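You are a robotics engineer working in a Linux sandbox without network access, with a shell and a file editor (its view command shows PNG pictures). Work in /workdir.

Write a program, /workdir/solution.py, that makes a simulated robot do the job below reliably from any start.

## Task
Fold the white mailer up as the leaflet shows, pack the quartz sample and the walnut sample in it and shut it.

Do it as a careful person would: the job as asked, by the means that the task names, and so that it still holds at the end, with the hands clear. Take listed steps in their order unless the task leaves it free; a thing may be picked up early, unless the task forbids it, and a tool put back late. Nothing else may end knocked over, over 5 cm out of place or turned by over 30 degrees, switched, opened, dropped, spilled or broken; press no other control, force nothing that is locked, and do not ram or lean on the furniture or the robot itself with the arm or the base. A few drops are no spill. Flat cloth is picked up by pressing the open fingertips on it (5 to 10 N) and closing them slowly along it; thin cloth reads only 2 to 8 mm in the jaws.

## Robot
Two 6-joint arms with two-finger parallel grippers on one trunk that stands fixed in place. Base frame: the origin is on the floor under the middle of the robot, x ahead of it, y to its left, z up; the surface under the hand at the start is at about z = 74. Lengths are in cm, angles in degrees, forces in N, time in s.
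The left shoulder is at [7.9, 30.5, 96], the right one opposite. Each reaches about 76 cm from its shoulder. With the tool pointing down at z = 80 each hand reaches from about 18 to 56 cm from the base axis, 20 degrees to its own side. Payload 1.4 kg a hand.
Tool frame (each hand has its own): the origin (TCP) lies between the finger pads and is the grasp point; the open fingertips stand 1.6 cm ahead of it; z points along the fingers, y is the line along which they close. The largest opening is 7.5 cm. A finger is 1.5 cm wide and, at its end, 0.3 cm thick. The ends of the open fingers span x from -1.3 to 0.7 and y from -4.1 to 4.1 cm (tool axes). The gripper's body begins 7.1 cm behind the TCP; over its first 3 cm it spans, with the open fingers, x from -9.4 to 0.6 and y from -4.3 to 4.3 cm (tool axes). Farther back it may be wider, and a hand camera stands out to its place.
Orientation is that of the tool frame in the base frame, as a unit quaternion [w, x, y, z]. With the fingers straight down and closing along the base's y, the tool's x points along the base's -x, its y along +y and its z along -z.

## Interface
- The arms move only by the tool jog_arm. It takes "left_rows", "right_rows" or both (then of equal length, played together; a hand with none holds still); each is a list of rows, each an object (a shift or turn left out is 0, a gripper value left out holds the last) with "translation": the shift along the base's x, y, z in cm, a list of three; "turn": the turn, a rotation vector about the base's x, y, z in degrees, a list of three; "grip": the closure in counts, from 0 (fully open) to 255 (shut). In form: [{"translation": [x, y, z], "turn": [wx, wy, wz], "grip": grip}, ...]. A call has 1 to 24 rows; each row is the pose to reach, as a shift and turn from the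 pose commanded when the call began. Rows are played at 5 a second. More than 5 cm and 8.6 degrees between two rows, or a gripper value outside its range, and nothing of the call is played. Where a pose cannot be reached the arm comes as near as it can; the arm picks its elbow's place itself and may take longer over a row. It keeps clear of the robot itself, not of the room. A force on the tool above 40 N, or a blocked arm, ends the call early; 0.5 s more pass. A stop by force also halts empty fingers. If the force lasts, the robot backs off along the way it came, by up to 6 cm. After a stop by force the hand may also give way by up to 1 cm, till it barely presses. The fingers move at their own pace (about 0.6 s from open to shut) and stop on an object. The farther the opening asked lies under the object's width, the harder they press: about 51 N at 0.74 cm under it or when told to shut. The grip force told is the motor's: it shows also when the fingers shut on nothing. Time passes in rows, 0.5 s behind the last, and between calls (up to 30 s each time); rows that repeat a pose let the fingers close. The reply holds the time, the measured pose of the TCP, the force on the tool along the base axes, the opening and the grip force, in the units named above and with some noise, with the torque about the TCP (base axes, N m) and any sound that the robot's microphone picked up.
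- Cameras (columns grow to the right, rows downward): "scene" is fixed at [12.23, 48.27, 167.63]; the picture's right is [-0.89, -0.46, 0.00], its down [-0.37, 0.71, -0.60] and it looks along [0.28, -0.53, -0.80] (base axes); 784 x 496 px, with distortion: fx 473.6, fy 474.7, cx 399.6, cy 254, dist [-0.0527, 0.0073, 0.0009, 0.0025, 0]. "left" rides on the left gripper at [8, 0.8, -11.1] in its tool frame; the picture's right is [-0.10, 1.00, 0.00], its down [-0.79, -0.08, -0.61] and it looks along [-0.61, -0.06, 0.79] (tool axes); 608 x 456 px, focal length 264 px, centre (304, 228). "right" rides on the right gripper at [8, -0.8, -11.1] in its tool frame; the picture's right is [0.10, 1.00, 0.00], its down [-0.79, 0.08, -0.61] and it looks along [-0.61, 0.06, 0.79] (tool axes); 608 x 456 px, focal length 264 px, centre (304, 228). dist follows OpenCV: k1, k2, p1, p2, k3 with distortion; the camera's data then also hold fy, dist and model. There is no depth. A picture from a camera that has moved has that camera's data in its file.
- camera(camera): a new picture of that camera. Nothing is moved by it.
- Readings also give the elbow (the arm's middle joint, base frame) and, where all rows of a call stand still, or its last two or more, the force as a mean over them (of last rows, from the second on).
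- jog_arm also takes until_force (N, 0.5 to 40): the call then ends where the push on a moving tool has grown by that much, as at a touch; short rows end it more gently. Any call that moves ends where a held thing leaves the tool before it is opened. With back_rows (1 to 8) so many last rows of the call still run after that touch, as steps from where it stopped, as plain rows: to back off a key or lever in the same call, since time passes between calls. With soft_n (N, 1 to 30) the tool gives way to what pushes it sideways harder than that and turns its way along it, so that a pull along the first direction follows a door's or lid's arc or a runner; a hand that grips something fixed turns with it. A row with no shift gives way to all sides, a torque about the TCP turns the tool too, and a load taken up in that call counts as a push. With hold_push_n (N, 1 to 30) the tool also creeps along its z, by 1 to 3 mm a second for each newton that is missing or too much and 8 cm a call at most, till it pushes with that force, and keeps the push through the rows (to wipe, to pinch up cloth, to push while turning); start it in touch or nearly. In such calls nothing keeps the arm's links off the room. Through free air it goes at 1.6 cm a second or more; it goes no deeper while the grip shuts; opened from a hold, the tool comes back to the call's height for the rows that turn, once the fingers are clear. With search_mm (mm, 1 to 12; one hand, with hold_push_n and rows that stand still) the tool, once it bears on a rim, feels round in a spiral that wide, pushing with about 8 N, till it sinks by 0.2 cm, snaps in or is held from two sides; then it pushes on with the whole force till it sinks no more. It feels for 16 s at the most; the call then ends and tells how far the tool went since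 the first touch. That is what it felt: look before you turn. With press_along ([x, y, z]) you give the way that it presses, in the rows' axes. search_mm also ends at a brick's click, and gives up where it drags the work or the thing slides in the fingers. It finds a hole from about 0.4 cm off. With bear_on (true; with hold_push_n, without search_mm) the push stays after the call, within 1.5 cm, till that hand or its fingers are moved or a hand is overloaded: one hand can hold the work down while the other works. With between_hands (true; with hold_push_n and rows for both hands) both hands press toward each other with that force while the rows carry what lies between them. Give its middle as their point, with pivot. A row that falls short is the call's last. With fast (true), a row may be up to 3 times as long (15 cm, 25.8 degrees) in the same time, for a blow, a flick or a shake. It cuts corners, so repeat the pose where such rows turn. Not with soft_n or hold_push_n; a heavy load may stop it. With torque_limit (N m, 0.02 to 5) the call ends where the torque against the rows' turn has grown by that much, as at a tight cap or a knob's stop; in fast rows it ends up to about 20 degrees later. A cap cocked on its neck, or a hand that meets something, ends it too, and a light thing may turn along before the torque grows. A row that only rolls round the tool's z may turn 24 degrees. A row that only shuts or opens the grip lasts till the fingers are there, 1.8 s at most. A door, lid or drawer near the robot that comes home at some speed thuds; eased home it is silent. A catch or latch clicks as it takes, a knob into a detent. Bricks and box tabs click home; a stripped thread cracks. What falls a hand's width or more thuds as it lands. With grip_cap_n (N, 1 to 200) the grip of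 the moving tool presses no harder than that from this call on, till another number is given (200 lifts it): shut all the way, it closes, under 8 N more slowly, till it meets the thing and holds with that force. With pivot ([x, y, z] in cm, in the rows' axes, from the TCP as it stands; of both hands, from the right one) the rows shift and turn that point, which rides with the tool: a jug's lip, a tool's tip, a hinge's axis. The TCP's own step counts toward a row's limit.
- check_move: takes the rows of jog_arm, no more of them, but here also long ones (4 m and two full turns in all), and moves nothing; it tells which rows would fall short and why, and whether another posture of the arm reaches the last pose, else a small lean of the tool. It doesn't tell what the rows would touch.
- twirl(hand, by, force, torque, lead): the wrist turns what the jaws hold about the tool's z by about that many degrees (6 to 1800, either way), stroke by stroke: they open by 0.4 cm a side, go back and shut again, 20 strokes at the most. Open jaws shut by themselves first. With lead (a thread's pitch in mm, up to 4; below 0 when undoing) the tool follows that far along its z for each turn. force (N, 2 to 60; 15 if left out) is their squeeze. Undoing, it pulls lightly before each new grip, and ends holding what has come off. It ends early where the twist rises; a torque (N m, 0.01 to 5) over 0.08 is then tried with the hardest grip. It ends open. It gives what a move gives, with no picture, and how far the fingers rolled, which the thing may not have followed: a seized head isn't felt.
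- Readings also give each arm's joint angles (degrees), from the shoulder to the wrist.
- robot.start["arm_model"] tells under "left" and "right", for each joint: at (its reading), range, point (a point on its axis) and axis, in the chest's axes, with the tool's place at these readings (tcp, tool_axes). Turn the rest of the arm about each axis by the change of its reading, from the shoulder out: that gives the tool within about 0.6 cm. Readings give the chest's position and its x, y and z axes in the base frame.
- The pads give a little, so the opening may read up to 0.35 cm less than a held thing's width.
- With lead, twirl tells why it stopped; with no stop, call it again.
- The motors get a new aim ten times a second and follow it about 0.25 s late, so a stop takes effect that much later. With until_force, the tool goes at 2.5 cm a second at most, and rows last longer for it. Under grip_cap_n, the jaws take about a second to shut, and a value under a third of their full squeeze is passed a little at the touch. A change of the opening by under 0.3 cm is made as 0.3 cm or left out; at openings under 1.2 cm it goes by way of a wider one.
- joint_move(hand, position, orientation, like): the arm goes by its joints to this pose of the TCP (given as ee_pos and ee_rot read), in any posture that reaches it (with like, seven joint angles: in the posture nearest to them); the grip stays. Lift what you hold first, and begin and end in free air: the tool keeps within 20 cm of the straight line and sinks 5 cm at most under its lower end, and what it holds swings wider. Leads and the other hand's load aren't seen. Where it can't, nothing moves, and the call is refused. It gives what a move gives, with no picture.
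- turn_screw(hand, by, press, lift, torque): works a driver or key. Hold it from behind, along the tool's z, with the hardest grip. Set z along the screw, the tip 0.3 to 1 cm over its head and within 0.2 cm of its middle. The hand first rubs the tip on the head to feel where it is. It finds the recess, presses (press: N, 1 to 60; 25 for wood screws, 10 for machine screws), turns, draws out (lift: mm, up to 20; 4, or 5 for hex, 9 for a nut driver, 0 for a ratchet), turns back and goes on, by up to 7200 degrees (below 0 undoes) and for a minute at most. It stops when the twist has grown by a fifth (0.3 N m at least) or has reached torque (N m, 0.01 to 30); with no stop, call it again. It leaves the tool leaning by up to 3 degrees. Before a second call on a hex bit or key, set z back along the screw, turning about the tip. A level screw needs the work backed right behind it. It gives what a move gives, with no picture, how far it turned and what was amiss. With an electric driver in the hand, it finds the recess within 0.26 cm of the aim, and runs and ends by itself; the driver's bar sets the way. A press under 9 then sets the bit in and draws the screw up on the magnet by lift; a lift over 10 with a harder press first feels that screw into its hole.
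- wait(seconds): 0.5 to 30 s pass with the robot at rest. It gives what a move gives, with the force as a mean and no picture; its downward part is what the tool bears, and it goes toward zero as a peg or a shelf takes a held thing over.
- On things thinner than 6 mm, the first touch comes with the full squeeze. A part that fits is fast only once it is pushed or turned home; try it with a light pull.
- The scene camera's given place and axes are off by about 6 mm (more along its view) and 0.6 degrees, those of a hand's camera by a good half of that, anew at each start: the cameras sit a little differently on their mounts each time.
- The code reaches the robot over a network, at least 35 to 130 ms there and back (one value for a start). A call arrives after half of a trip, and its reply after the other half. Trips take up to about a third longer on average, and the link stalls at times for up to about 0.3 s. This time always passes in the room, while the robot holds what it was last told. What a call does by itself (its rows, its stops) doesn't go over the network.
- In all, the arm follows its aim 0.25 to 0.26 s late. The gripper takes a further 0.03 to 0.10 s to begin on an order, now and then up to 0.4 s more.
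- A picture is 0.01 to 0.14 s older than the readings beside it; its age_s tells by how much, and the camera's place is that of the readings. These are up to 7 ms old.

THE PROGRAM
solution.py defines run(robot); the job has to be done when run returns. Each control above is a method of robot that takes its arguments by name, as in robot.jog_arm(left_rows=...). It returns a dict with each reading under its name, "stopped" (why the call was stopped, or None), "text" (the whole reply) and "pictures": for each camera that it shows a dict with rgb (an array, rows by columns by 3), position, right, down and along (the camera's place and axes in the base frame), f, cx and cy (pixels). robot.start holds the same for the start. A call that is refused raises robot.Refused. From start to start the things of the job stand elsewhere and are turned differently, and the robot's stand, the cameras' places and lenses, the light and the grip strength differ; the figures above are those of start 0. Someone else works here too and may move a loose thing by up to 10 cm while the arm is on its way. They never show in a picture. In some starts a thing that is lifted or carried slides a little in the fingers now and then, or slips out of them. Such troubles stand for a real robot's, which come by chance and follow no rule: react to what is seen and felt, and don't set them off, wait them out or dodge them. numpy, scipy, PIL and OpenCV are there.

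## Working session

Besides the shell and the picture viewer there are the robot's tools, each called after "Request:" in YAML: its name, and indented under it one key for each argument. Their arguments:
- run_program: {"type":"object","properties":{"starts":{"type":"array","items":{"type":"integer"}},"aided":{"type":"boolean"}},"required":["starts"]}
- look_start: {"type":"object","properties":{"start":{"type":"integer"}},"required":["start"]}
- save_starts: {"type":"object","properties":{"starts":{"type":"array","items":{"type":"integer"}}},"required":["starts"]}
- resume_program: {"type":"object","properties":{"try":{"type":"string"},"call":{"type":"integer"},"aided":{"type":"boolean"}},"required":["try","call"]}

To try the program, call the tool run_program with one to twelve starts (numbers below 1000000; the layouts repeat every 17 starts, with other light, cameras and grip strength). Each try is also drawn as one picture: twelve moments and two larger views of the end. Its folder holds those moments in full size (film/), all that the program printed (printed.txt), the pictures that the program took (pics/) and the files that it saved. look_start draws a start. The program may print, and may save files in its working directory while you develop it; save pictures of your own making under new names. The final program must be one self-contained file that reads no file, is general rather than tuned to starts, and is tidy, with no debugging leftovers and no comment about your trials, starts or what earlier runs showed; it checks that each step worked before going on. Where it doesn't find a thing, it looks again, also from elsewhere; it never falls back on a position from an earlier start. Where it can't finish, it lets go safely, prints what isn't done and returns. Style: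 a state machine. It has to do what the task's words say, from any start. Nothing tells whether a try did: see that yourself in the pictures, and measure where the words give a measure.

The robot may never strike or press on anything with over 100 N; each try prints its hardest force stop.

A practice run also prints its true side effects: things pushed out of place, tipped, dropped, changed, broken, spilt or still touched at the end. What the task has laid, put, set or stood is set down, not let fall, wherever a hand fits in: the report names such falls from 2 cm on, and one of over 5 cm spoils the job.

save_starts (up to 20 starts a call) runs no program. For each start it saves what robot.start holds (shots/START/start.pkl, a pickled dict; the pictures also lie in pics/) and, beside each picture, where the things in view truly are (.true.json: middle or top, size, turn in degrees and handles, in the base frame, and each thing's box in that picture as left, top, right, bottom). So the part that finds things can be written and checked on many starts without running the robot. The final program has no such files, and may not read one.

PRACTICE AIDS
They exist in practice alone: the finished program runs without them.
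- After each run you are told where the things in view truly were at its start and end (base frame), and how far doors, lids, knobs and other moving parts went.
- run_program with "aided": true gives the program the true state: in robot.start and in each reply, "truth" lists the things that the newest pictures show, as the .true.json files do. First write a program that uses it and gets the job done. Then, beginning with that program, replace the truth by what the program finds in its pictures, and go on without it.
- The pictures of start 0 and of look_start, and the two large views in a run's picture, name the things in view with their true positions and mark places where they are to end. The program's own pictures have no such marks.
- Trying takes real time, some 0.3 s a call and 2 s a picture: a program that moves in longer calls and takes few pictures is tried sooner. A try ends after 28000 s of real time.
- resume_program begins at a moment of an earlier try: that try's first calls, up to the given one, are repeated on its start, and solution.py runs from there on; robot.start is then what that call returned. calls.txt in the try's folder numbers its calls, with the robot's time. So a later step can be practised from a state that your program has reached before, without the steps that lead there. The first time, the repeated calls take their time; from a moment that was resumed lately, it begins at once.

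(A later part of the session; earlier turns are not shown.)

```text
truly, parts that move: white mailer front wall turns from 90 (shut) to 0 (open) degrees: 0 at the start, 0 to 148.6 on the way, 89.5 at the end; white mailer right front ear turns from 90 (shut) to 0 (open) degrees: -0 at the start, -11.8 to 148.9 on the way, 89.5 at the end; white mailer right outer wall turns from 90 (shut) to 0 (open) degrees: -0 at the start, -9.2 to 90.4 on the way, 89.6 at the end; white mailer right wall top turns from 90 (shut) to 0 (open) degrees: 0 at the start, 0 to 99.4 on the way, 92.5 at the end; white mailer left front ear turns from 90 (shut) to 0 (open) degrees: -0 at the start, -27.8 to 149.3 on the way, 89.5 at the end; white mailer right inner wall turns from 90 (shut) to 0 (open) degrees: 0 at the start, 0 to 99.4 on the way, 86.9 at the end; white mailer back wall turns from 90 (shut) to 0 (open) degrees: -0 at the start, -1.2 to 152 on the way, 90.9 at the end; white mailer right back ear turns from 90 (shut) to 0 (open) degrees: 0 at the start, -42.4 to 147.1 on the way, 89.5 at the end
Done: the mailer is folded, packed and shut.

start 170013: the program ran to its end; ended at 1345 s after 611 calls; force stops 0; side effects: none; picture: runs/068_start170013/film.png
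truly, at the start (base frame, cm): white mailer middle [44.3, -20.5, 74.1], turned -60.0 degrees; quartz sample middle [48.6, 5.9, 74.9], turned -73.0 degrees; white mailer inside top [44.7, -20.3, 74.3], turned -60.0 degrees; walnut sample middle [42.7, -53.8, 74.9], turned -155.0 degrees; white mailer right front ear middle [42.8, -35.2, 74.1], turned to -0.0 degrees (shut 90.0, open 0.0); white mailer front wall middle [36.7, -24.8, 74.1], turned to 0.0 degrees (shut 90.0, open 0.0); white mailer right outer wall middle [50.8, -31.7, 74.1], turned to -0.0 degrees (shut 90.0, open 0.0); white mailer right wall top middle [52.5, -34.8, 74.1], turned to 0.0 degrees (shut 90.0, open 0.0); white mailer right inner wall middle [54.2, -37.7, 74.1], turned to 0.0 degrees (shut 90.0, open 0.0); white mailer left front ear middle [30.9, -14.3, 74.1], turned to -0.0 degrees (shut 90.0, open 0.0); white mailer right back ear middle [57.8, -26.6, 74.1], turned to 0.0 degrees (shut 90.0, open 0.0); white mailer left outer wall middle [37.9, -9.2, 74.1], turned to -0.0 degrees (shut 90.0, open 0.0); white mailer back wall middle [52.0, -16.1, 74.1], turned to -0.0 degrees (shut 90.0, open 0.0); white mailer left wall top middle [36.2, -6.1, 74.1], turned to 0.0 degrees (shut 90.0, open 0.0); white mailer left inner wall middle [34.5, -3.2, 74.1], turned to 0.0 degrees (shut 90.0, open 0.0); white mailer left back ear middle [45.9, -5.7, 74.1], turned to 0.0 degrees (shut 90.0, open 0.0)
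truly, at the end (base frame, cm): white mailer front wall middle [37.6, 12.0, 77.3], turned to 89.5 degrees (shut 90.0, open 0.0); white mailer tuck flap middle [37.6, 11.7, 77.2], turned to 88.1 degrees (shut 90.0, open 0.0); white mailer right wall top middle [28.2, 6.2, 80.4], turned to 92.2 degrees (shut 90.0, open 0.0); white mailer right lid wing middle [29.2, 6.1, 77.9], turned to 96.0 degrees (shut 90.0, open 0.0); white mailer right outer wall middle [27.8, 6.2, 77.3], turned to 89.6 degrees (shut 90.0, open 0.0); white mailer right inner wall middle [28.6, 6.2, 77.3], turned to 87.1 degrees (shut 90.0, open 0.0); white mailer lid middle [37.7, 6.3, 80.2], turned to 91.4 degrees (shut 90.0, open 0.0); white mailer left wall top middle [47.2, 6.5, 80.4], turned to 92.2 degrees (shut 90.0, open 0.0)
truly, parts that move: white mailer right front ear turns from 90 (shut) to 0 (open) degrees: -0 at the start, -27.8 to 143.6 on the way, 89.5 at the end; white mailer front wall turns from 90 (shut) to 0 (open) degrees: 0 at the start, 0 to 148.4 on the way, 89.5 at the end; white mailer right outer wall turns from 90 (shut) to 0 (open) degrees: -0 at the start, -9 to 90.4 on the way, 89.6 at the end; white mailer right wall top turns from 90 (shut) to 0 (open) degrees: 0 at the start, 0 to 98.4 on the way, 92.2 at the end; white mailer right inner wall turns from 90 (shut) to 0 (open) degrees: 0 at the start, 0 to 99.7 on the way, 87.1 at the end; white mailer left front ear turns from 90 (shut) to 0 (open) degrees: -0 at the start, -27.8 to 152 on the way, 89.5 at the end; white mailer right back ear turns from 90 (shut) to 0 (open) degrees: 0 at the start, -11.8 to 151.4 on the way, 89.5 at the end; white mailer left outer wall turns from 90 (shut) to 0 (open) degrees: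 -0 at the start, -0.9 to 90.4 on the way, 89.6 at the end
Done: the mailer is folded, packed and shut.

start 170016: the program ran to its end; ended at 1453 s after 677 calls; force stops 0; side effects: none; picture: runs/068_start170016/film.png
truly, at the start (base frame, cm): white mailer middle [49.9, -3.8, 74.1], turned 6.0 degrees; quartz sample middle [33.2, 24.8, 74.9], turned -59.0 degrees; white mailer inside top [49.9, -3.4, 74.3], turned 6.0 degrees; walnut sample middle [42.0, -31.1, 74.9], turned 116.0 degrees; white mailer left lid wing middle [37.0, 12.4, 74.1], turned to 0.0 degrees (shut 90.0, open 0.0); white mailer left back ear middle [37.0, 3.5, 74.1], turned to 0.0 degrees (shut 90.0, open 0.0); white mailer left front ear middle [39.0, -13.7, 74.1], turned to -0.0 degrees (shut 90.0, open 0.0); white mailer left wall top middle [33.5, -5.6, 74.1], turned to 0.0 degrees (shut 90.0, open 0.0); white mailer left outer wall middle [37.0, -5.2, 74.1], turned to -0.0 degrees (shut 90.0, open 0.0); white mailer left inner wall middle [30.1, -6.0, 74.1], turned to 0.0 degrees (shut 90.0, open 0.0); white mailer lid middle [48.0, 13.6, 74.1], turned to -0.0 degrees (shut 90.0, open 0.0); white mailer back wall middle [48.9, 5.0, 74.1], turned to -0.0 degrees (shut 90.0, open 0.0); white mailer front wall middle [50.9, -12.5, 74.1], turned to 0.0 degrees (shut 90.0, open 0.0); white mailer tuck flap middle [47.1, 21.8, 74.1], turned to -0.0 degrees (shut 90.0, open 0.0); white mailer right lid wing middle [58.9, 14.8, 74.1], turned to 0.0 degrees (shut 90.0, open 0.0); white mailer right back ear middle [60.9, 6.2, 74.1], turned to 0.0 degrees (shut 90.0, open 0.0)
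truly, at the end (base frame, cm): white mailer front wall middle [37.8, 12.4, 77.3], turned to 89.5 degrees (shut 90.0, open 0.0); white mailer tuck flap middle [37.8, 12.1, 77.2], turned to 88.1 degrees (shut 90.0, open 0.0); white mailer right wall top middle [28.3, 6.8, 80.5], turned to 89.2 degrees (shut 90.0, open 0.0); white mailer right outer wall middle [27.9, 6.8, 77.3], turned to 89.6 degrees (shut 90.0, open 0.0); white mailer right inner wall middle [28.7, 6.8, 77.4], turned to 90.2 degrees (shut 90.0, open 0.0); white mailer lid middle [37.8, 6.7, 80.2], turned to 91.5 degrees (shut 90.0, open 0.0); white mailer left wall top middle [47.3, 6.7, 80.5], turned to 86.4 degrees (shut 90.0, open 0.0)
truly, parts that move: white mailer left lid wing turns from 90 (shut) to 0 (open) degrees: 0 at the start, 0 to 160.2 on the way, 94.4 at the end; white mailer left back ear turns from 90 (shut) to 0 (open) degrees: 0 at the start, -35.4 to 151.7 on the way, 89.5 at the end; white mailer left front ear turns from 90 (shut) to 0 (open) degrees: -0 at the start, -26.3 to 147.1 on the way, 89.5 at the end; white mailer left wall top turns from 90 (shut) to 0 (open) degrees: 0 at the start, 0 to 99.1 on the way, 86.4 at the end; white mailer left outer wall turns from 90 (shut) to 0 (open) degrees: -0 at the start, -0.9 to 90.4 on the way, 89.6 at the end; white mailer left inner wall turns from 90 (shut) to 0 (open) degrees: 0 at the start, 0 to 107.1 on the way, 92.9 at the end; white mailer lid turns from 90 (shut) to 0 (open) degrees: -0 at the start, -3.5 to 91.5 on the way, 91.5 at the end; white mailer back wall turns from 90 (shut) to 0 (open) degrees: -0 at the start, -1 to 150.1 on the way, 90.9 at the end
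Done: the mailer is folded, packed and shut.
```

```bash
cd /workdir; cmp solution.py keep/final_v2.py && echo same; wc -l solution.py src/*; ls runs | tail -15; cat runs/068_start170001/printed.txt | tail -30
```

```text
same
  2109 solution.py
   101 src/10_geo.py
   108 src/20_arm.py
   143 src/30_mailer.py
   251 src/40_see.py
   142 src/42_find.py
    73 src/45_room.py
   128 src/50_rig.py
   287 src/60_job.py
    47 src/61_slide.py
   159 src/62_samples.py
    69 src/65_drag.py
   196 src/70_walls.py
   194 src/75_sides.py
   166 src/80_lid.py
    85 src/85_run.py
  4258 total
067_start228
067_start231
067_start6
068_start170000
068_start170001
068_start170002
068_start170004
068_start170005
068_start170006
068_start170008
068_start170009
068_start170010
068_start170012
068_start170013
068_start170016
Setback while trying to take hold of the front wall: the right hand finds no clear way.
Setback while trying to take hold of the front wall: the right hand finds no clear way.
Setback while trying to take hold of the front wall: the right hand finds no clear way.
Setback while trying to take hold of the front wall: the right hand finds no clear way.
Not done: take hold of the front wall; crease the back wall; raise the back wall; crease the front wall; raise the front wall; fold the ears in; roll and lock the side walls; pack the samples; fold the lid's wings in; crease the lid; crease the tuck flap; tuck the flap in; shut the lid.
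```

```bash
cd /workdir; cat src/70_walls.py; cat src/60_job.py
```

```text
PINCH_X, PINCH_R = 1.5, 3.0
PUSH_X, PUSH_R, FORK = 2.2, 4.8, 5.0
TILT, LOW, SWING = 17, 26, 96
SKEW = turned(-Y, TIP, 11)


class WallFolder(Slider):
    """Raises the back and front walls while a side flap points at the robot and the lid to its right."""

    def crosswise(self):
        """The stance with x away from the robot."""
        return Stance(self.mailer.level(), -1)

    @staticmethod
    def jaws_round_front(mailer, radius):
        """The left jaws' pose round the front wall, so far from its crease."""
        at = Stance(Mailer(mailer.frames()['front']), -1)
        return at.hand((PINCH_X, -FLOOR_Y - radius, -0.6 + (radius - PINCH_R) * 0.15), (0, -68)) @ SKEW

    def tip_blank(self):
        """Press the side flap down as far beyond the bench's edge as the robot allows, so that the blank tips up."""
        at, flat = self.crosswise(), self.mailer
        pivot = at.local((self.edge, flat.centre[1], BENCH))[0]

        def tipped(tilt):
            return Mailer(turned(-Y, np.array([self.edge, 0, BENCH]), tilt) @ flat.frame, {**flat.angles, 'outer+': -7})

        def press(lever, height):
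            tip = (pivot - lever + max(0.0, height - 0.7) * 0.7, 3, height)
            return at.hand(tip, (35, 12) if self.edge < 21 else (20, 24), 90)
        levers = np.linspace(1.3, min(3.7, pivot + 15.7), 12)
        self.go('left', self.jaws_round_front(tipped(TILT), 10), 4.0)
        self.go('right', press(levers[0], 2.5), SHUT)
        count = self.rig.reachable('right', [press(lever, height) for lever in levers for height in (0.7, -1.2)])
        lever = levers[max(0, count // 2 - 2)]
        self.trace(f'*lever {lever:.1f} {count}', ())
        self.confirm()
        self.holding.add('right')
        self.rig.move({'right': [press(lever, 0.7)]}, step=0.7)
        depth = lever * math.tan(math.radians(TILT))
        for _ in range(6):
            self.rig.move({'right': [press(lever, -depth)]}, step=0.7, rest=2)
            self.observe(self.look(), guesses=[tipped(tilt) for tilt in range(4, 31, 4)])
            tilt = math.degrees(math.acos(min(1.0, self.mailer.frame[2, 2])))
            if 12.5 < tilt < 25:
                return [press(lever - 0.2, 0.7), press(lever - 0.2, 4)]
            depth = min(2.5, depth + (TILT - tilt) * lever * 0.018)
        raise Setback('the blank does not tip')

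    def take_front(self):
        """Take the front wall by its faces."""
        at, flat, way_off = self.crosswise(), self.mailer, []
        if flat.angles['front'] < LOW:
            way_off = self.tip_blank()
        else:
            self.go('left', self.jaws_round_front(flat, 9), 3.0)
        self.rig.move({'left': [self.jaws_round_front(self.mailer, 9)]}, step=1)
        self.move({'left': [self.jaws_round_front(self.mailer, PINCH_R)]}, step=1)
        self.move({}, {'left': SHUT}, rest=3)
        self.trace('pinched')
        if self.rig.opening('left') < 0.1:
            raise Setback('the jaws have missed the front wall')
        self.holding.add('left')
        if way_off:
            self.move({'right': way_off}, step=1.5)
            self.holding.discard('right')
        c, s = cos_sin(LOW)
        low = at.hand((PINCH_X, -FLOOR_Y - PINCH_R * c, 0.3 + PINCH_R * s), (0, LOW - 90)) @ SKEW
        self.move({'left': [low]}, step=1, turn=4)
        self.see_held(flat)

    def see_held(self, place):
        """Observe the blank while its front wall is held low: the stiff crease may lift the floor a little."""
        self.mailer = place.folded({'front': LOW})
        self.overlook('right', place.centre)
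        lifted = place.moved(turned(X, PANELS['back'].crease, -5))
        self.observe(self.look(), {'front': (), 'back': ()},
                     [self.mailer, lifted.folded({'front': LOW - 5, 'back': place.angles['back'] + 5})])

    def start_back(self):
        """Slide the blank clear of the robot and start the back wall's crease."""
        place = Mailer.lying(max(41.5, self.edge + 8.5), 12, 182)
        self.move({'left': [self.grip_on('left')(place, LOW)]}, step=1.5, turn=4, rest=1)
        self.see_held(place)
        for _ in range(3):
            if self.mailer.angles['back'] < 40:
                self.swing_floor()
        if self.mailer.angles['back'] < 40:
            raise Setback('the back wall has not taken its crease')

    def swing_floor(self):
        """Pin the back wall to the bench and swing the floor up about their crease."""
        grip, place, at = self.grip_on('left'), self.mailer.level().folded({'back': 0}), self.crosswise()

        def swung(angle):
            return grip(place.moved(turned(X, PANELS['back'].crease, -angle)), max(3, LOW - angle))

        def pin(height):
            return at.hand((PINCH_X, FLOOR_Y + 1.8, height), (0, 45))
        top = next((a for a in range(SWING, 80, -3) if joint_margin(self.rig.arm('left').joints(swung(a))) > 5), 80)
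        self.go('right', pin(2.5 + self.mailer.angles['back'] / 20), SHUT)
        self.move({'right': [pin(-1.0)]}, step=0.8, rest=1)
        self.trace('pinned')
        self.move({'left': [swung(angle) for angle in np.linspace(0, top, 22)]})
        self.rig.wait(6)
        self.trace(f'swung {top}')
        self.move({'left': [swung(angle) for angle in np.linspace(top, 50, 8)]})
        self.move({'right': [pin(0.5), pin(1.5), withdrawn(pin(2), 22)]})
        self.move({'left': [swung(angle) for angle in np.linspace(50, 0, 10)]})
        self.mailer = place.folded({'back': 48, 'front': LOW})
        self.observe(self.look(), {'back': (0, 20, 30, 40, 56), 'front': ()}, [self.mailer])

    def push_pose(self, wall, angle, depth, opening=SHUT):
        """A fingertip behind a wall that stands at this angle; toward the end it bears down by depth."""
        at, way = self.crosswise(), PANELS[wall].outward[1]
        y, z = behind(angle, PUSH_R, np.interp(angle, (50, 145), (0.2 if opening else 0.35, -0.35)))
        tip = (PUSH_X, way * (FLOOR_Y + y), z - depth * np.interp(angle, (130, 145), (0, 1)))
        lean = np.interp(angle, (45, 100, 120, 145), (40, 40, 50, 35) if opening else (76, 70, 58, 38))
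        return by_finger(at.hand(tip, (0, way * lean)), opening, at.axes[:, 1] * way)

    def crease_wall(self, wall, push, depth):
        """Push a wall over, a little farther each time, till it springs back to just short of upright."""
        for _ in range(5):
            if self.mailer.angles[wall] > 85:
                return
            push(depth)
            self.mailer = self.mailer.folded({wall: 84})
            self.survey({'front': (), 'back': (), wall: (20, 35, 50, 62, 74, 92)})
            if self.mailer.angles[wall] < 50:
                break
            depth += min(1.0, (87.5 - self.mailer.angles[wall]) * 0.15)
        raise Setback(f'the {wall} wall will not stay up')

    def push_back(self, depth):
        """Push the back wall over; the front wall's crease, bent meanwhile, keeps the floor down."""
        grip, place = self.grip_on('left'), self.mailer.level().moved(pose(-0.3 * Z))
        angles = np.linspace(self.mailer.angles['back'] - 4, 145, 20)
        self.go('right', withdrawn(self.push_pose('back', angles[0], 0), 2), SHUT)
        self.move({'right': [self.push_pose('back', angle, depth) for angle in angles],
                   'left': [grip(place, np.interp(angle, (90, 125), (60, LOW))) for angle in angles]})
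        self.rig.wait(7)
        self.trace('held')
        self.move({'right': [self.push_pose('back', angle, depth) for angle in np.linspace(145, 70, 12)]})
        self.mailer = self.mailer.level().folded({'front': LOW})

    def raise_back(self):
        self.crease_wall('back', self.push_back, 1.4)

    def start_front(self):
        """Turn the front wall up in the jaws, and let go of it."""
        grip, place = self.grip_on('left'), self.mailer.level().moved(pose(-0.2 * Z))
        self.park('right')
        self.move({'left': [grip(place, angle) for angle in np.linspace(LOW, 107, 18)]})
        self.rig.wait(6)
        self.move({'left': [grip(place, angle) for angle in np.linspace(107, 62, 8)]})
        self.let_go('left')
        self.mailer = self.mailer.folded({'front': 60})
        self.survey({'front': (0, 20, 40, 52), 'back': ()})
        if self.mailer.angles['front'] < 35:
            raise Setback('the front wall has not taken its crease')

    def push_front(self, depth):
        """Bring the front wall upright in the jaws, open them and push on, against a finger behind the box."""
        at, rest = self.crosswise(), self.mailer.angles['front']

        def pinch(angle):
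            y, z = behind(angle, PUSH_R, 0)
            return at.hand((PUSH_X, -FLOOR_Y - y, z), (0, angle - 90))

        def foot(angle):
            return at.hand((PUSH_X, FLOOR_Y + np.interp(angle, (100, 135), (0.1, -0.5)), 1.0), (0, 58))

        def sweep(angles):
            self.move({'left': [self.push_pose('front', angle, depth, FORK) for angle in angles],
                       'right': [foot(angle) for angle in angles]})
        self.go('right', withdrawn(foot(0), 2), SHUT)
        self.go('left', withdrawn(pinch(rest), 4), 3.0)
        self.confirm()
        self.move({'left': [pinch(rest)], 'right': [withdrawn(foot(0), 0.4)]}, step=1)
        self.move({}, {'left': SHUT}, rest=3)
        self.move({'left': [raised(pinch(angle), -0.2) for angle in np.linspace(rest, 100, 8)], 'right': [foot(0)]})
        self.trace('upright')
        widths = np.linspace(0.5, FORK, 6)
        self.move({'left': [by_finger(pinch(100), width, -at.axes[:, 1]) for width in widths]}, {'left': widths})
        self.move({'left': [self.push_pose('front', 100, 0, FORK)]}, turn=4)
        sweep(np.linspace(100, 145, 12))
        self.rig.wait(7)
        self.trace('held')
        sweep(np.linspace(145, 70, 12))
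        self.move({hand: [withdrawn(self.rig.target[hand], 5)] for hand in HANDS})

    def raise_front(self):
        self.slide_box(Mailer.lying(max(41.5, self.edge + 8.5), 10.5, 182))
        self.crease_wall('front', self.push_front, 1.0)


# ------------------------------------------------------------------ the job

EYE, SIGHT = np.array([8, 0, -11.1]), unit((-0.36, 0, 0.93))
BEARINGS = ((90, 110, 70, 130, 160), (150, 170, 130), (55, 70, 40))


def leaning(toward, lean, camera):
    """The tool's axes with its wrist leaning toward one heading and its camera on the side of another."""
    c, s = cos_sin(lean)
    return axes_from(-c * Z - s * heading(toward), heading(camera))


def toward_shoulder(hand, point):
    return math.degrees(math.atan2(*(SHOULDER[hand][:3, 3] - point)[1::-1]))


def moved(tool, shift):
    return pose(tool[:3, 3] + shift, tool[:3, :3])


def raised(tool, height):
    return moved(tool, height * Z)


def withdrawn(tool, distance):
    return tool @ pose(-distance * Z)


class Stance:
    """Poses of a hand, given in the mailer's frame, mirrored in x if asked, with heights above its underside."""

    def __init__(self, mailer, mirror=1):
        self.origin = carry(mailer.frame, -Z * CARD / 2)
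        self.axes = mailer.frame[:3, :3] * (mirror, 1, 1)

    def point(self, place):
        return self.origin + self.axes @ place

    def local(self, point):
        return self.axes.T @ (point - self.origin)

    def hand(self, tip, lean=(0, 0), camera=180):
        """The fingertips at tip, the wrist leaning toward +x and +y by lean, the camera on the side of that heading."""
        axes = axes_from(-self.axes @ [*np.tan(np.radians(lean)), 1], self.axes @ heading(camera))
        return pose(self.point(tip) - axes @ TIP, axes)


def by_finger(tool, opening, side):
    """The pose of open jaws whose finger toward side stands where the tool's shut fingers stood."""
    return tool @ pose(-np.sign(tool[:3, 1] @ side) * opening / 2 * Y)


def behind(angle, radius, gap=0.45):
    """Where, across a crease and above the bench, a fingertip pushes its flap to this angle."""
    c, s = cos_sin(angle)
    return radius * c + gap * s, CARD / 2 + radius * s - gap * c


class Worker:
    """What is known of the bench, and the motions and looks that all steps share."""

    def __init__(self, robot):
        self.rig = Rig(robot)
        self.mailer = None
        self.edge = None
        self.clutter = distance_map(GRID[..., 0] > 57)
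        self.samples = {}
        self.packed = []
        self.locked = set()
        self.exacting = False
        self.lookouts = itertools.cycle([[(38, 40), (40, 14)], [(32, 44), (46, 28)], [(44, 44), (32, 24)]])
        self.holding = self.rig.holding

    def room(self, hand, mailer=None):
        rig, mate = self.rig, other(hand)
        return Room(rig.arm(hand), rig.opening(hand), rig.arm(mate).balls(rig.joints(mate), rig.opening(mate)),
                    mailer or self.mailer, self.samples.values(), self.clutter)

    def merit(self, hand, path, mailer=None, fingers=False):
        """How roomy a list of poses is, for the joints and for the arm; the fingers count only if asked."""
        postures = [self.rig.arm(hand).joints(tool) for tool in path]
        return min(min(map(joint_margin, postures)) / 4, self.room(hand, mailer).clearance(postures, fingers).min())

    def go(self, hand, tool, opening=None):
        """Bring a hand to a pose by a clear way."""
        rig, room = self.rig, self.room(hand)
        opening = rig.jaws[hand] if opening is None else opening
        room.opening = max(room.opening, opening)
        goal = room.arm.joints(tool)
        way = joint_margin(goal) > 0 and (room.way(rig.joints(hand), goal, 2.0) or room.way(rig.joints(hand), goal, 0.8))
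        if not way:
            raise Setback(f'the {hand} hand finds no clear way')
        path = [room.arm.tool(joints) for a, b in zip(way, way[1:])
                for joints in np.linspace(a, b, int(joint_span(a, b) / 6) + 2)[1:]]
        self.move({hand: path}, {hand: opening}, step=4, rest=1)

    def move(self, paths, jaws=None, **options):
        if not self.rig.move(paths, jaws, **options):
            raise Setback('a move was cut short')

    def grip_on(self, hand, panel='front'):
        """For a hand that pinches a panel, the function that gives its pose for each state of the mailer."""
        grip = inverse(self.mailer.frames()[panel]) @ self.rig.tool(hand)
        grip = pose(grip[:3, 3] * (1, 1, 0), axes_from(grip[:3, 2] * (1, 1, 0), grip[:3, 0] * (1, 1, 0)))
        return lambda mailer, angle: mailer.folded({panel: angle}).frames()[panel] @ grip

    def bear_down(self, hand, tool, newtons):
        """Aim a hand deeper and deeper below a pose till it presses that hard; the depth that this took."""
        self.move({hand: [tool]}, rest=2)
        friction = min(4.0, self.rig.force(hand)[2])
        for depth in np.arange(0.4, 1.5, 0.2):
            if not self.rig.move({hand: [raised(tool, -depth)]}, rest=2) or self.rig.force(hand)[2] - friction > newtons - 2:
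                break
        return depth

    def feel_down(self, hand):
        """Lower a hand till it touches something; the height of its fingertips above the bench."""
        def height():
            return carry(self.rig.tool(hand), TIP)[2] - BENCH
        self.rig.move({hand: [raised(self.rig.tool(hand), -height())]}, step=0.4, until_force=9)
        return height()

    def let_go(self, hand, opening=3.0, distance=5.0):
        self.holding.discard(hand)
        self.move({}, {hand: opening}, rest=2)
        self.move({hand: [withdrawn(self.rig.target[hand], distance)]}, step=1.5)

    def park(self, hand):
        side = OWN_SIDE[hand]
        self.go(hand, pose((26, side * 44, 94), leaning(0, 0, 180 + side * 35)))

    def overlook(self, hand, point, opening=None, bearings=BEARINGS[0]):
        """Hold a hand above its side of the bench, its camera toward a point."""
        side, tools = OWN_SIDE[hand], []
        for lean, bearing, far in itertools.product((15, 25, 5, 38, 50), bearings, (34, 30, 38)):
            axes = leaning(side * bearing, lean, side * bearing)
            tools.append(pose(point - far * axes @ SIGHT - axes @ EYE, axes))
        tools = [tool for tool in tools if self.rig.arm(hand).joints(tool)[2] > BENT_ELBOW] or tools
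        self.go(hand, max(tools, key=lambda tool: min(2.5, self.merit(hand, [tool], fingers=True))), opening)

    def look(self):
        return [self.rig.look(camera) for camera in CAMERAS]

    def survey(self, creases=None, hands=HANDS):
        """Observe the mailer with the free hands held above it, if need be from other sides."""
        for bearings, span in zip(BEARINGS, (10, 14, 30)):
            for hand in hands:
                if hand not in self.holding:
                    self.overlook(hand, self.mailer.centre + 3 * Z, bearings=bearings)
            try:
                return self.observe(self.look(), creases, span=span)
            except Setback:
                if bearings is BEARINGS[-1]:
                    raise

    def observe(self, views, creases=None, guesses=None, span=10):
        """Fit the mailer to pictures, and search within span of its place if it is not there.

        creases names those that may have changed, singly or in groups, each with the angles that are worth a try."""
        creases = {(names,) if names in PANELS else names: angles for names, angles in (creases or {}).items()}
        spread = {name: 8.0 if name in sum(creases, ()) else 1.0 * (abs(angle) > 5)
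                  for name, angle in self.mailer.angles.items()}

        def best_of(mailers, **options):
            box = HELD if guesses and self.holding else ON_BENCH
            return max((Fit(views, mailer, self.rig.calibration, box, spread, **options) for mailer in mailers),
                       key=lambda fit: fit.score)

        def refined(mailers):
            fit = best_of(mailers)
            for names, angles in creases.items():
                angles = angles or fit.mailer.angles[names[0]] + np.array([-7, 7])
                fit = best_of([fit.mailer] + [fit.mailer.folded(dict.fromkeys(names, angle)) for angle in angles])
            return fit
        fit = refined(guesses or [self.mailer.level()])
        for yaws in ((0,), (-40, -20, 20, 40)):
            if fit.share() < 0.5 and not self.holding:
                around = [self.mailer.level().moved(shifted((x, y, 0, 0, 0, yaw)))
                          for x, y in itertools.product(range(-span, span + 1, 4), repeat=2) for yaw in yaws]
                fit = max(fit, refined([best_of(around, reaches=(30, 20, 12, 6)).mailer]), key=lambda fit: fit.score)
        self.fit = fit  # dev
        self.trace('seen')
        if fit.share() < 0.42:
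            raise Setback('the mailer does not look as it should')
        self.mailer = fit.mailer

    def confirm(self):
        """Make sure, just before touching it, that the mailer is still where it was."""
        before = self.mailer
        self.observe(self.look())
        if not self.lies_at(before, 1, 4):
            raise Setback('the mailer is no longer where it was')
        self.mailer = before

    def lies_at(self, place, distance, angle):
        return bool((np.array(apart(self.mailer.level().frame, place.level().frame)) < (distance, angle)).all())


class Explorer(Worker):
    """Finds what is on the bench, and the robot's own errors."""

    def look_round(self, spots):
        views = []
        for x, y in spots:
            for hand in HANDS:
                self.overlook(hand, np.array([x, OWN_SIDE[hand] * y, BENCH]), OPEN)
            views += [self.rig.look(hand) for hand in HANDS]
        return views

    def covered(self):
        """The cells of the map on and just round the mailer."""
        return distance_map(footprint(self.mailer.outlines().values())) < 1.5

    def viewpoints(self, hand, count):
        """Roomy poses, as unlike as may be, from which a hand's camera sees the blank past its fingers."""
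        random, room, postures = np.random.default_rng(1), self.room(hand), []
        for _ in range(900):
            axes = leaning(random.uniform(0, 360), random.uniform(0, 60), random.uniform(0, 360))
            sight = axes @ SIGHT
            tool = pose(carry(self.mailer.frame, 2 * Y) - sight * random.uniform(23, 30) - axes @ EYE, axes)
            joints = room.arm.joints(tool)
            easy = joint_margin(joints) > 8 and joints[2] > BENT_ELBOW
            if sight[2] < -0.55 and easy and room.clearance([joints])[0] > 3.5:
                postures.append(joints)
        if len(postures) <= count:
            raise Setback(f'the {hand} hand cannot look at the blank')
        spread, chosen = np.array(postures) * (2, 1, 1, 1, 2, 0.5), [0]
        while len(chosen) <= count:
            chosen.append(int(np.linalg.norm(spread[:, None] - spread[chosen], axis=2).min(1).argmax()))
        return [room.arm.tool(postures[k]) for k in sorted(chosen[1:], key=lambda k: postures[k][5])]

    def calibrate(self):
        """Learn the errors of joints and cameras from pictures of the flat blank."""
        rig, views = self.rig, []
        self.park(HANDS[1])
        for hand in HANDS:
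            for tool in self.viewpoints(hand, 8):
                self.go(hand, tool, OPEN)
                rig.wait(0.5)
                views.append(rig.look(hand))
            self.park(hand)
        views.append(rig.look('scene'))
        fit = fit_calibration(views)
        self.fit = fit  # dev
        self.trace('seen')
        if fit.share() < 0.75:
            raise Setback('the pictures of the blank do not agree')
        self.mailer = fit.mailer
        rig.recalibrate(fit.calibration)
        return views

    def samples_in(self, views):
        """The samples that pictures show on the open bench."""
        off_bench = (GRID[..., 0] < self.edge + 0.5) | (GRID[..., 0] > 75) | (np.abs(GRID[..., 1]) > 66)
        views = [view.without(self.mailer.outlines().values()) for view in views]
        return find_samples(views, (self.clutter < 3) | off_bench)

    def explore(self):
        spots = next(self.lookouts)
        views = self.look_round(spots) + [self.rig.look('scene')]
        self.mailer = find_blank(views)
        self.clutter = distance_map(find_clutter(views, self.covered()))
        more = self.calibrate()
        views = [view.place(self.rig.calibration) for view in views]
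        self.clutter = distance_map(find_clutter(views + more, self.covered()))
        self.edge = find_edge([view for view in views + more if view.camera in HANDS], self.covered())
        if self.edge is None:
            raise Setback("the bench's edge does not show")
        self.note_samples(views)

    def note_samples(self, views):
        """Give each hand the plainest sample on its side of the mailer, looking from elsewhere while one is in doubt."""
        plainest = {hand: 0.25 for hand in HANDS if hand not in self.packed}
        for attempt in range(3):
            if attempt:
                views = self.look_round(next(self.lookouts)) + [self.rig.look('scene')]
            for plainness, frame in self.samples_in(views):
                hand = 'left' if frame[1, 3] > self.mailer.centre[1] else 'right'
                self.trace(f'*candidate {frame[:2, 3]} {yaw_of(frame):.0f} {plainness:.2f} edge {self.edge:.1f}', ())
                if plainness > plainest.get(hand, np.inf):
                    plainest[hand], self.samples[hand] = plainness, frame
            if min(plainest.values()) > 0.5:
                return
        if min(plainest.values()) == 0.25:
            raise Setback('a sample is not to be seen')
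```

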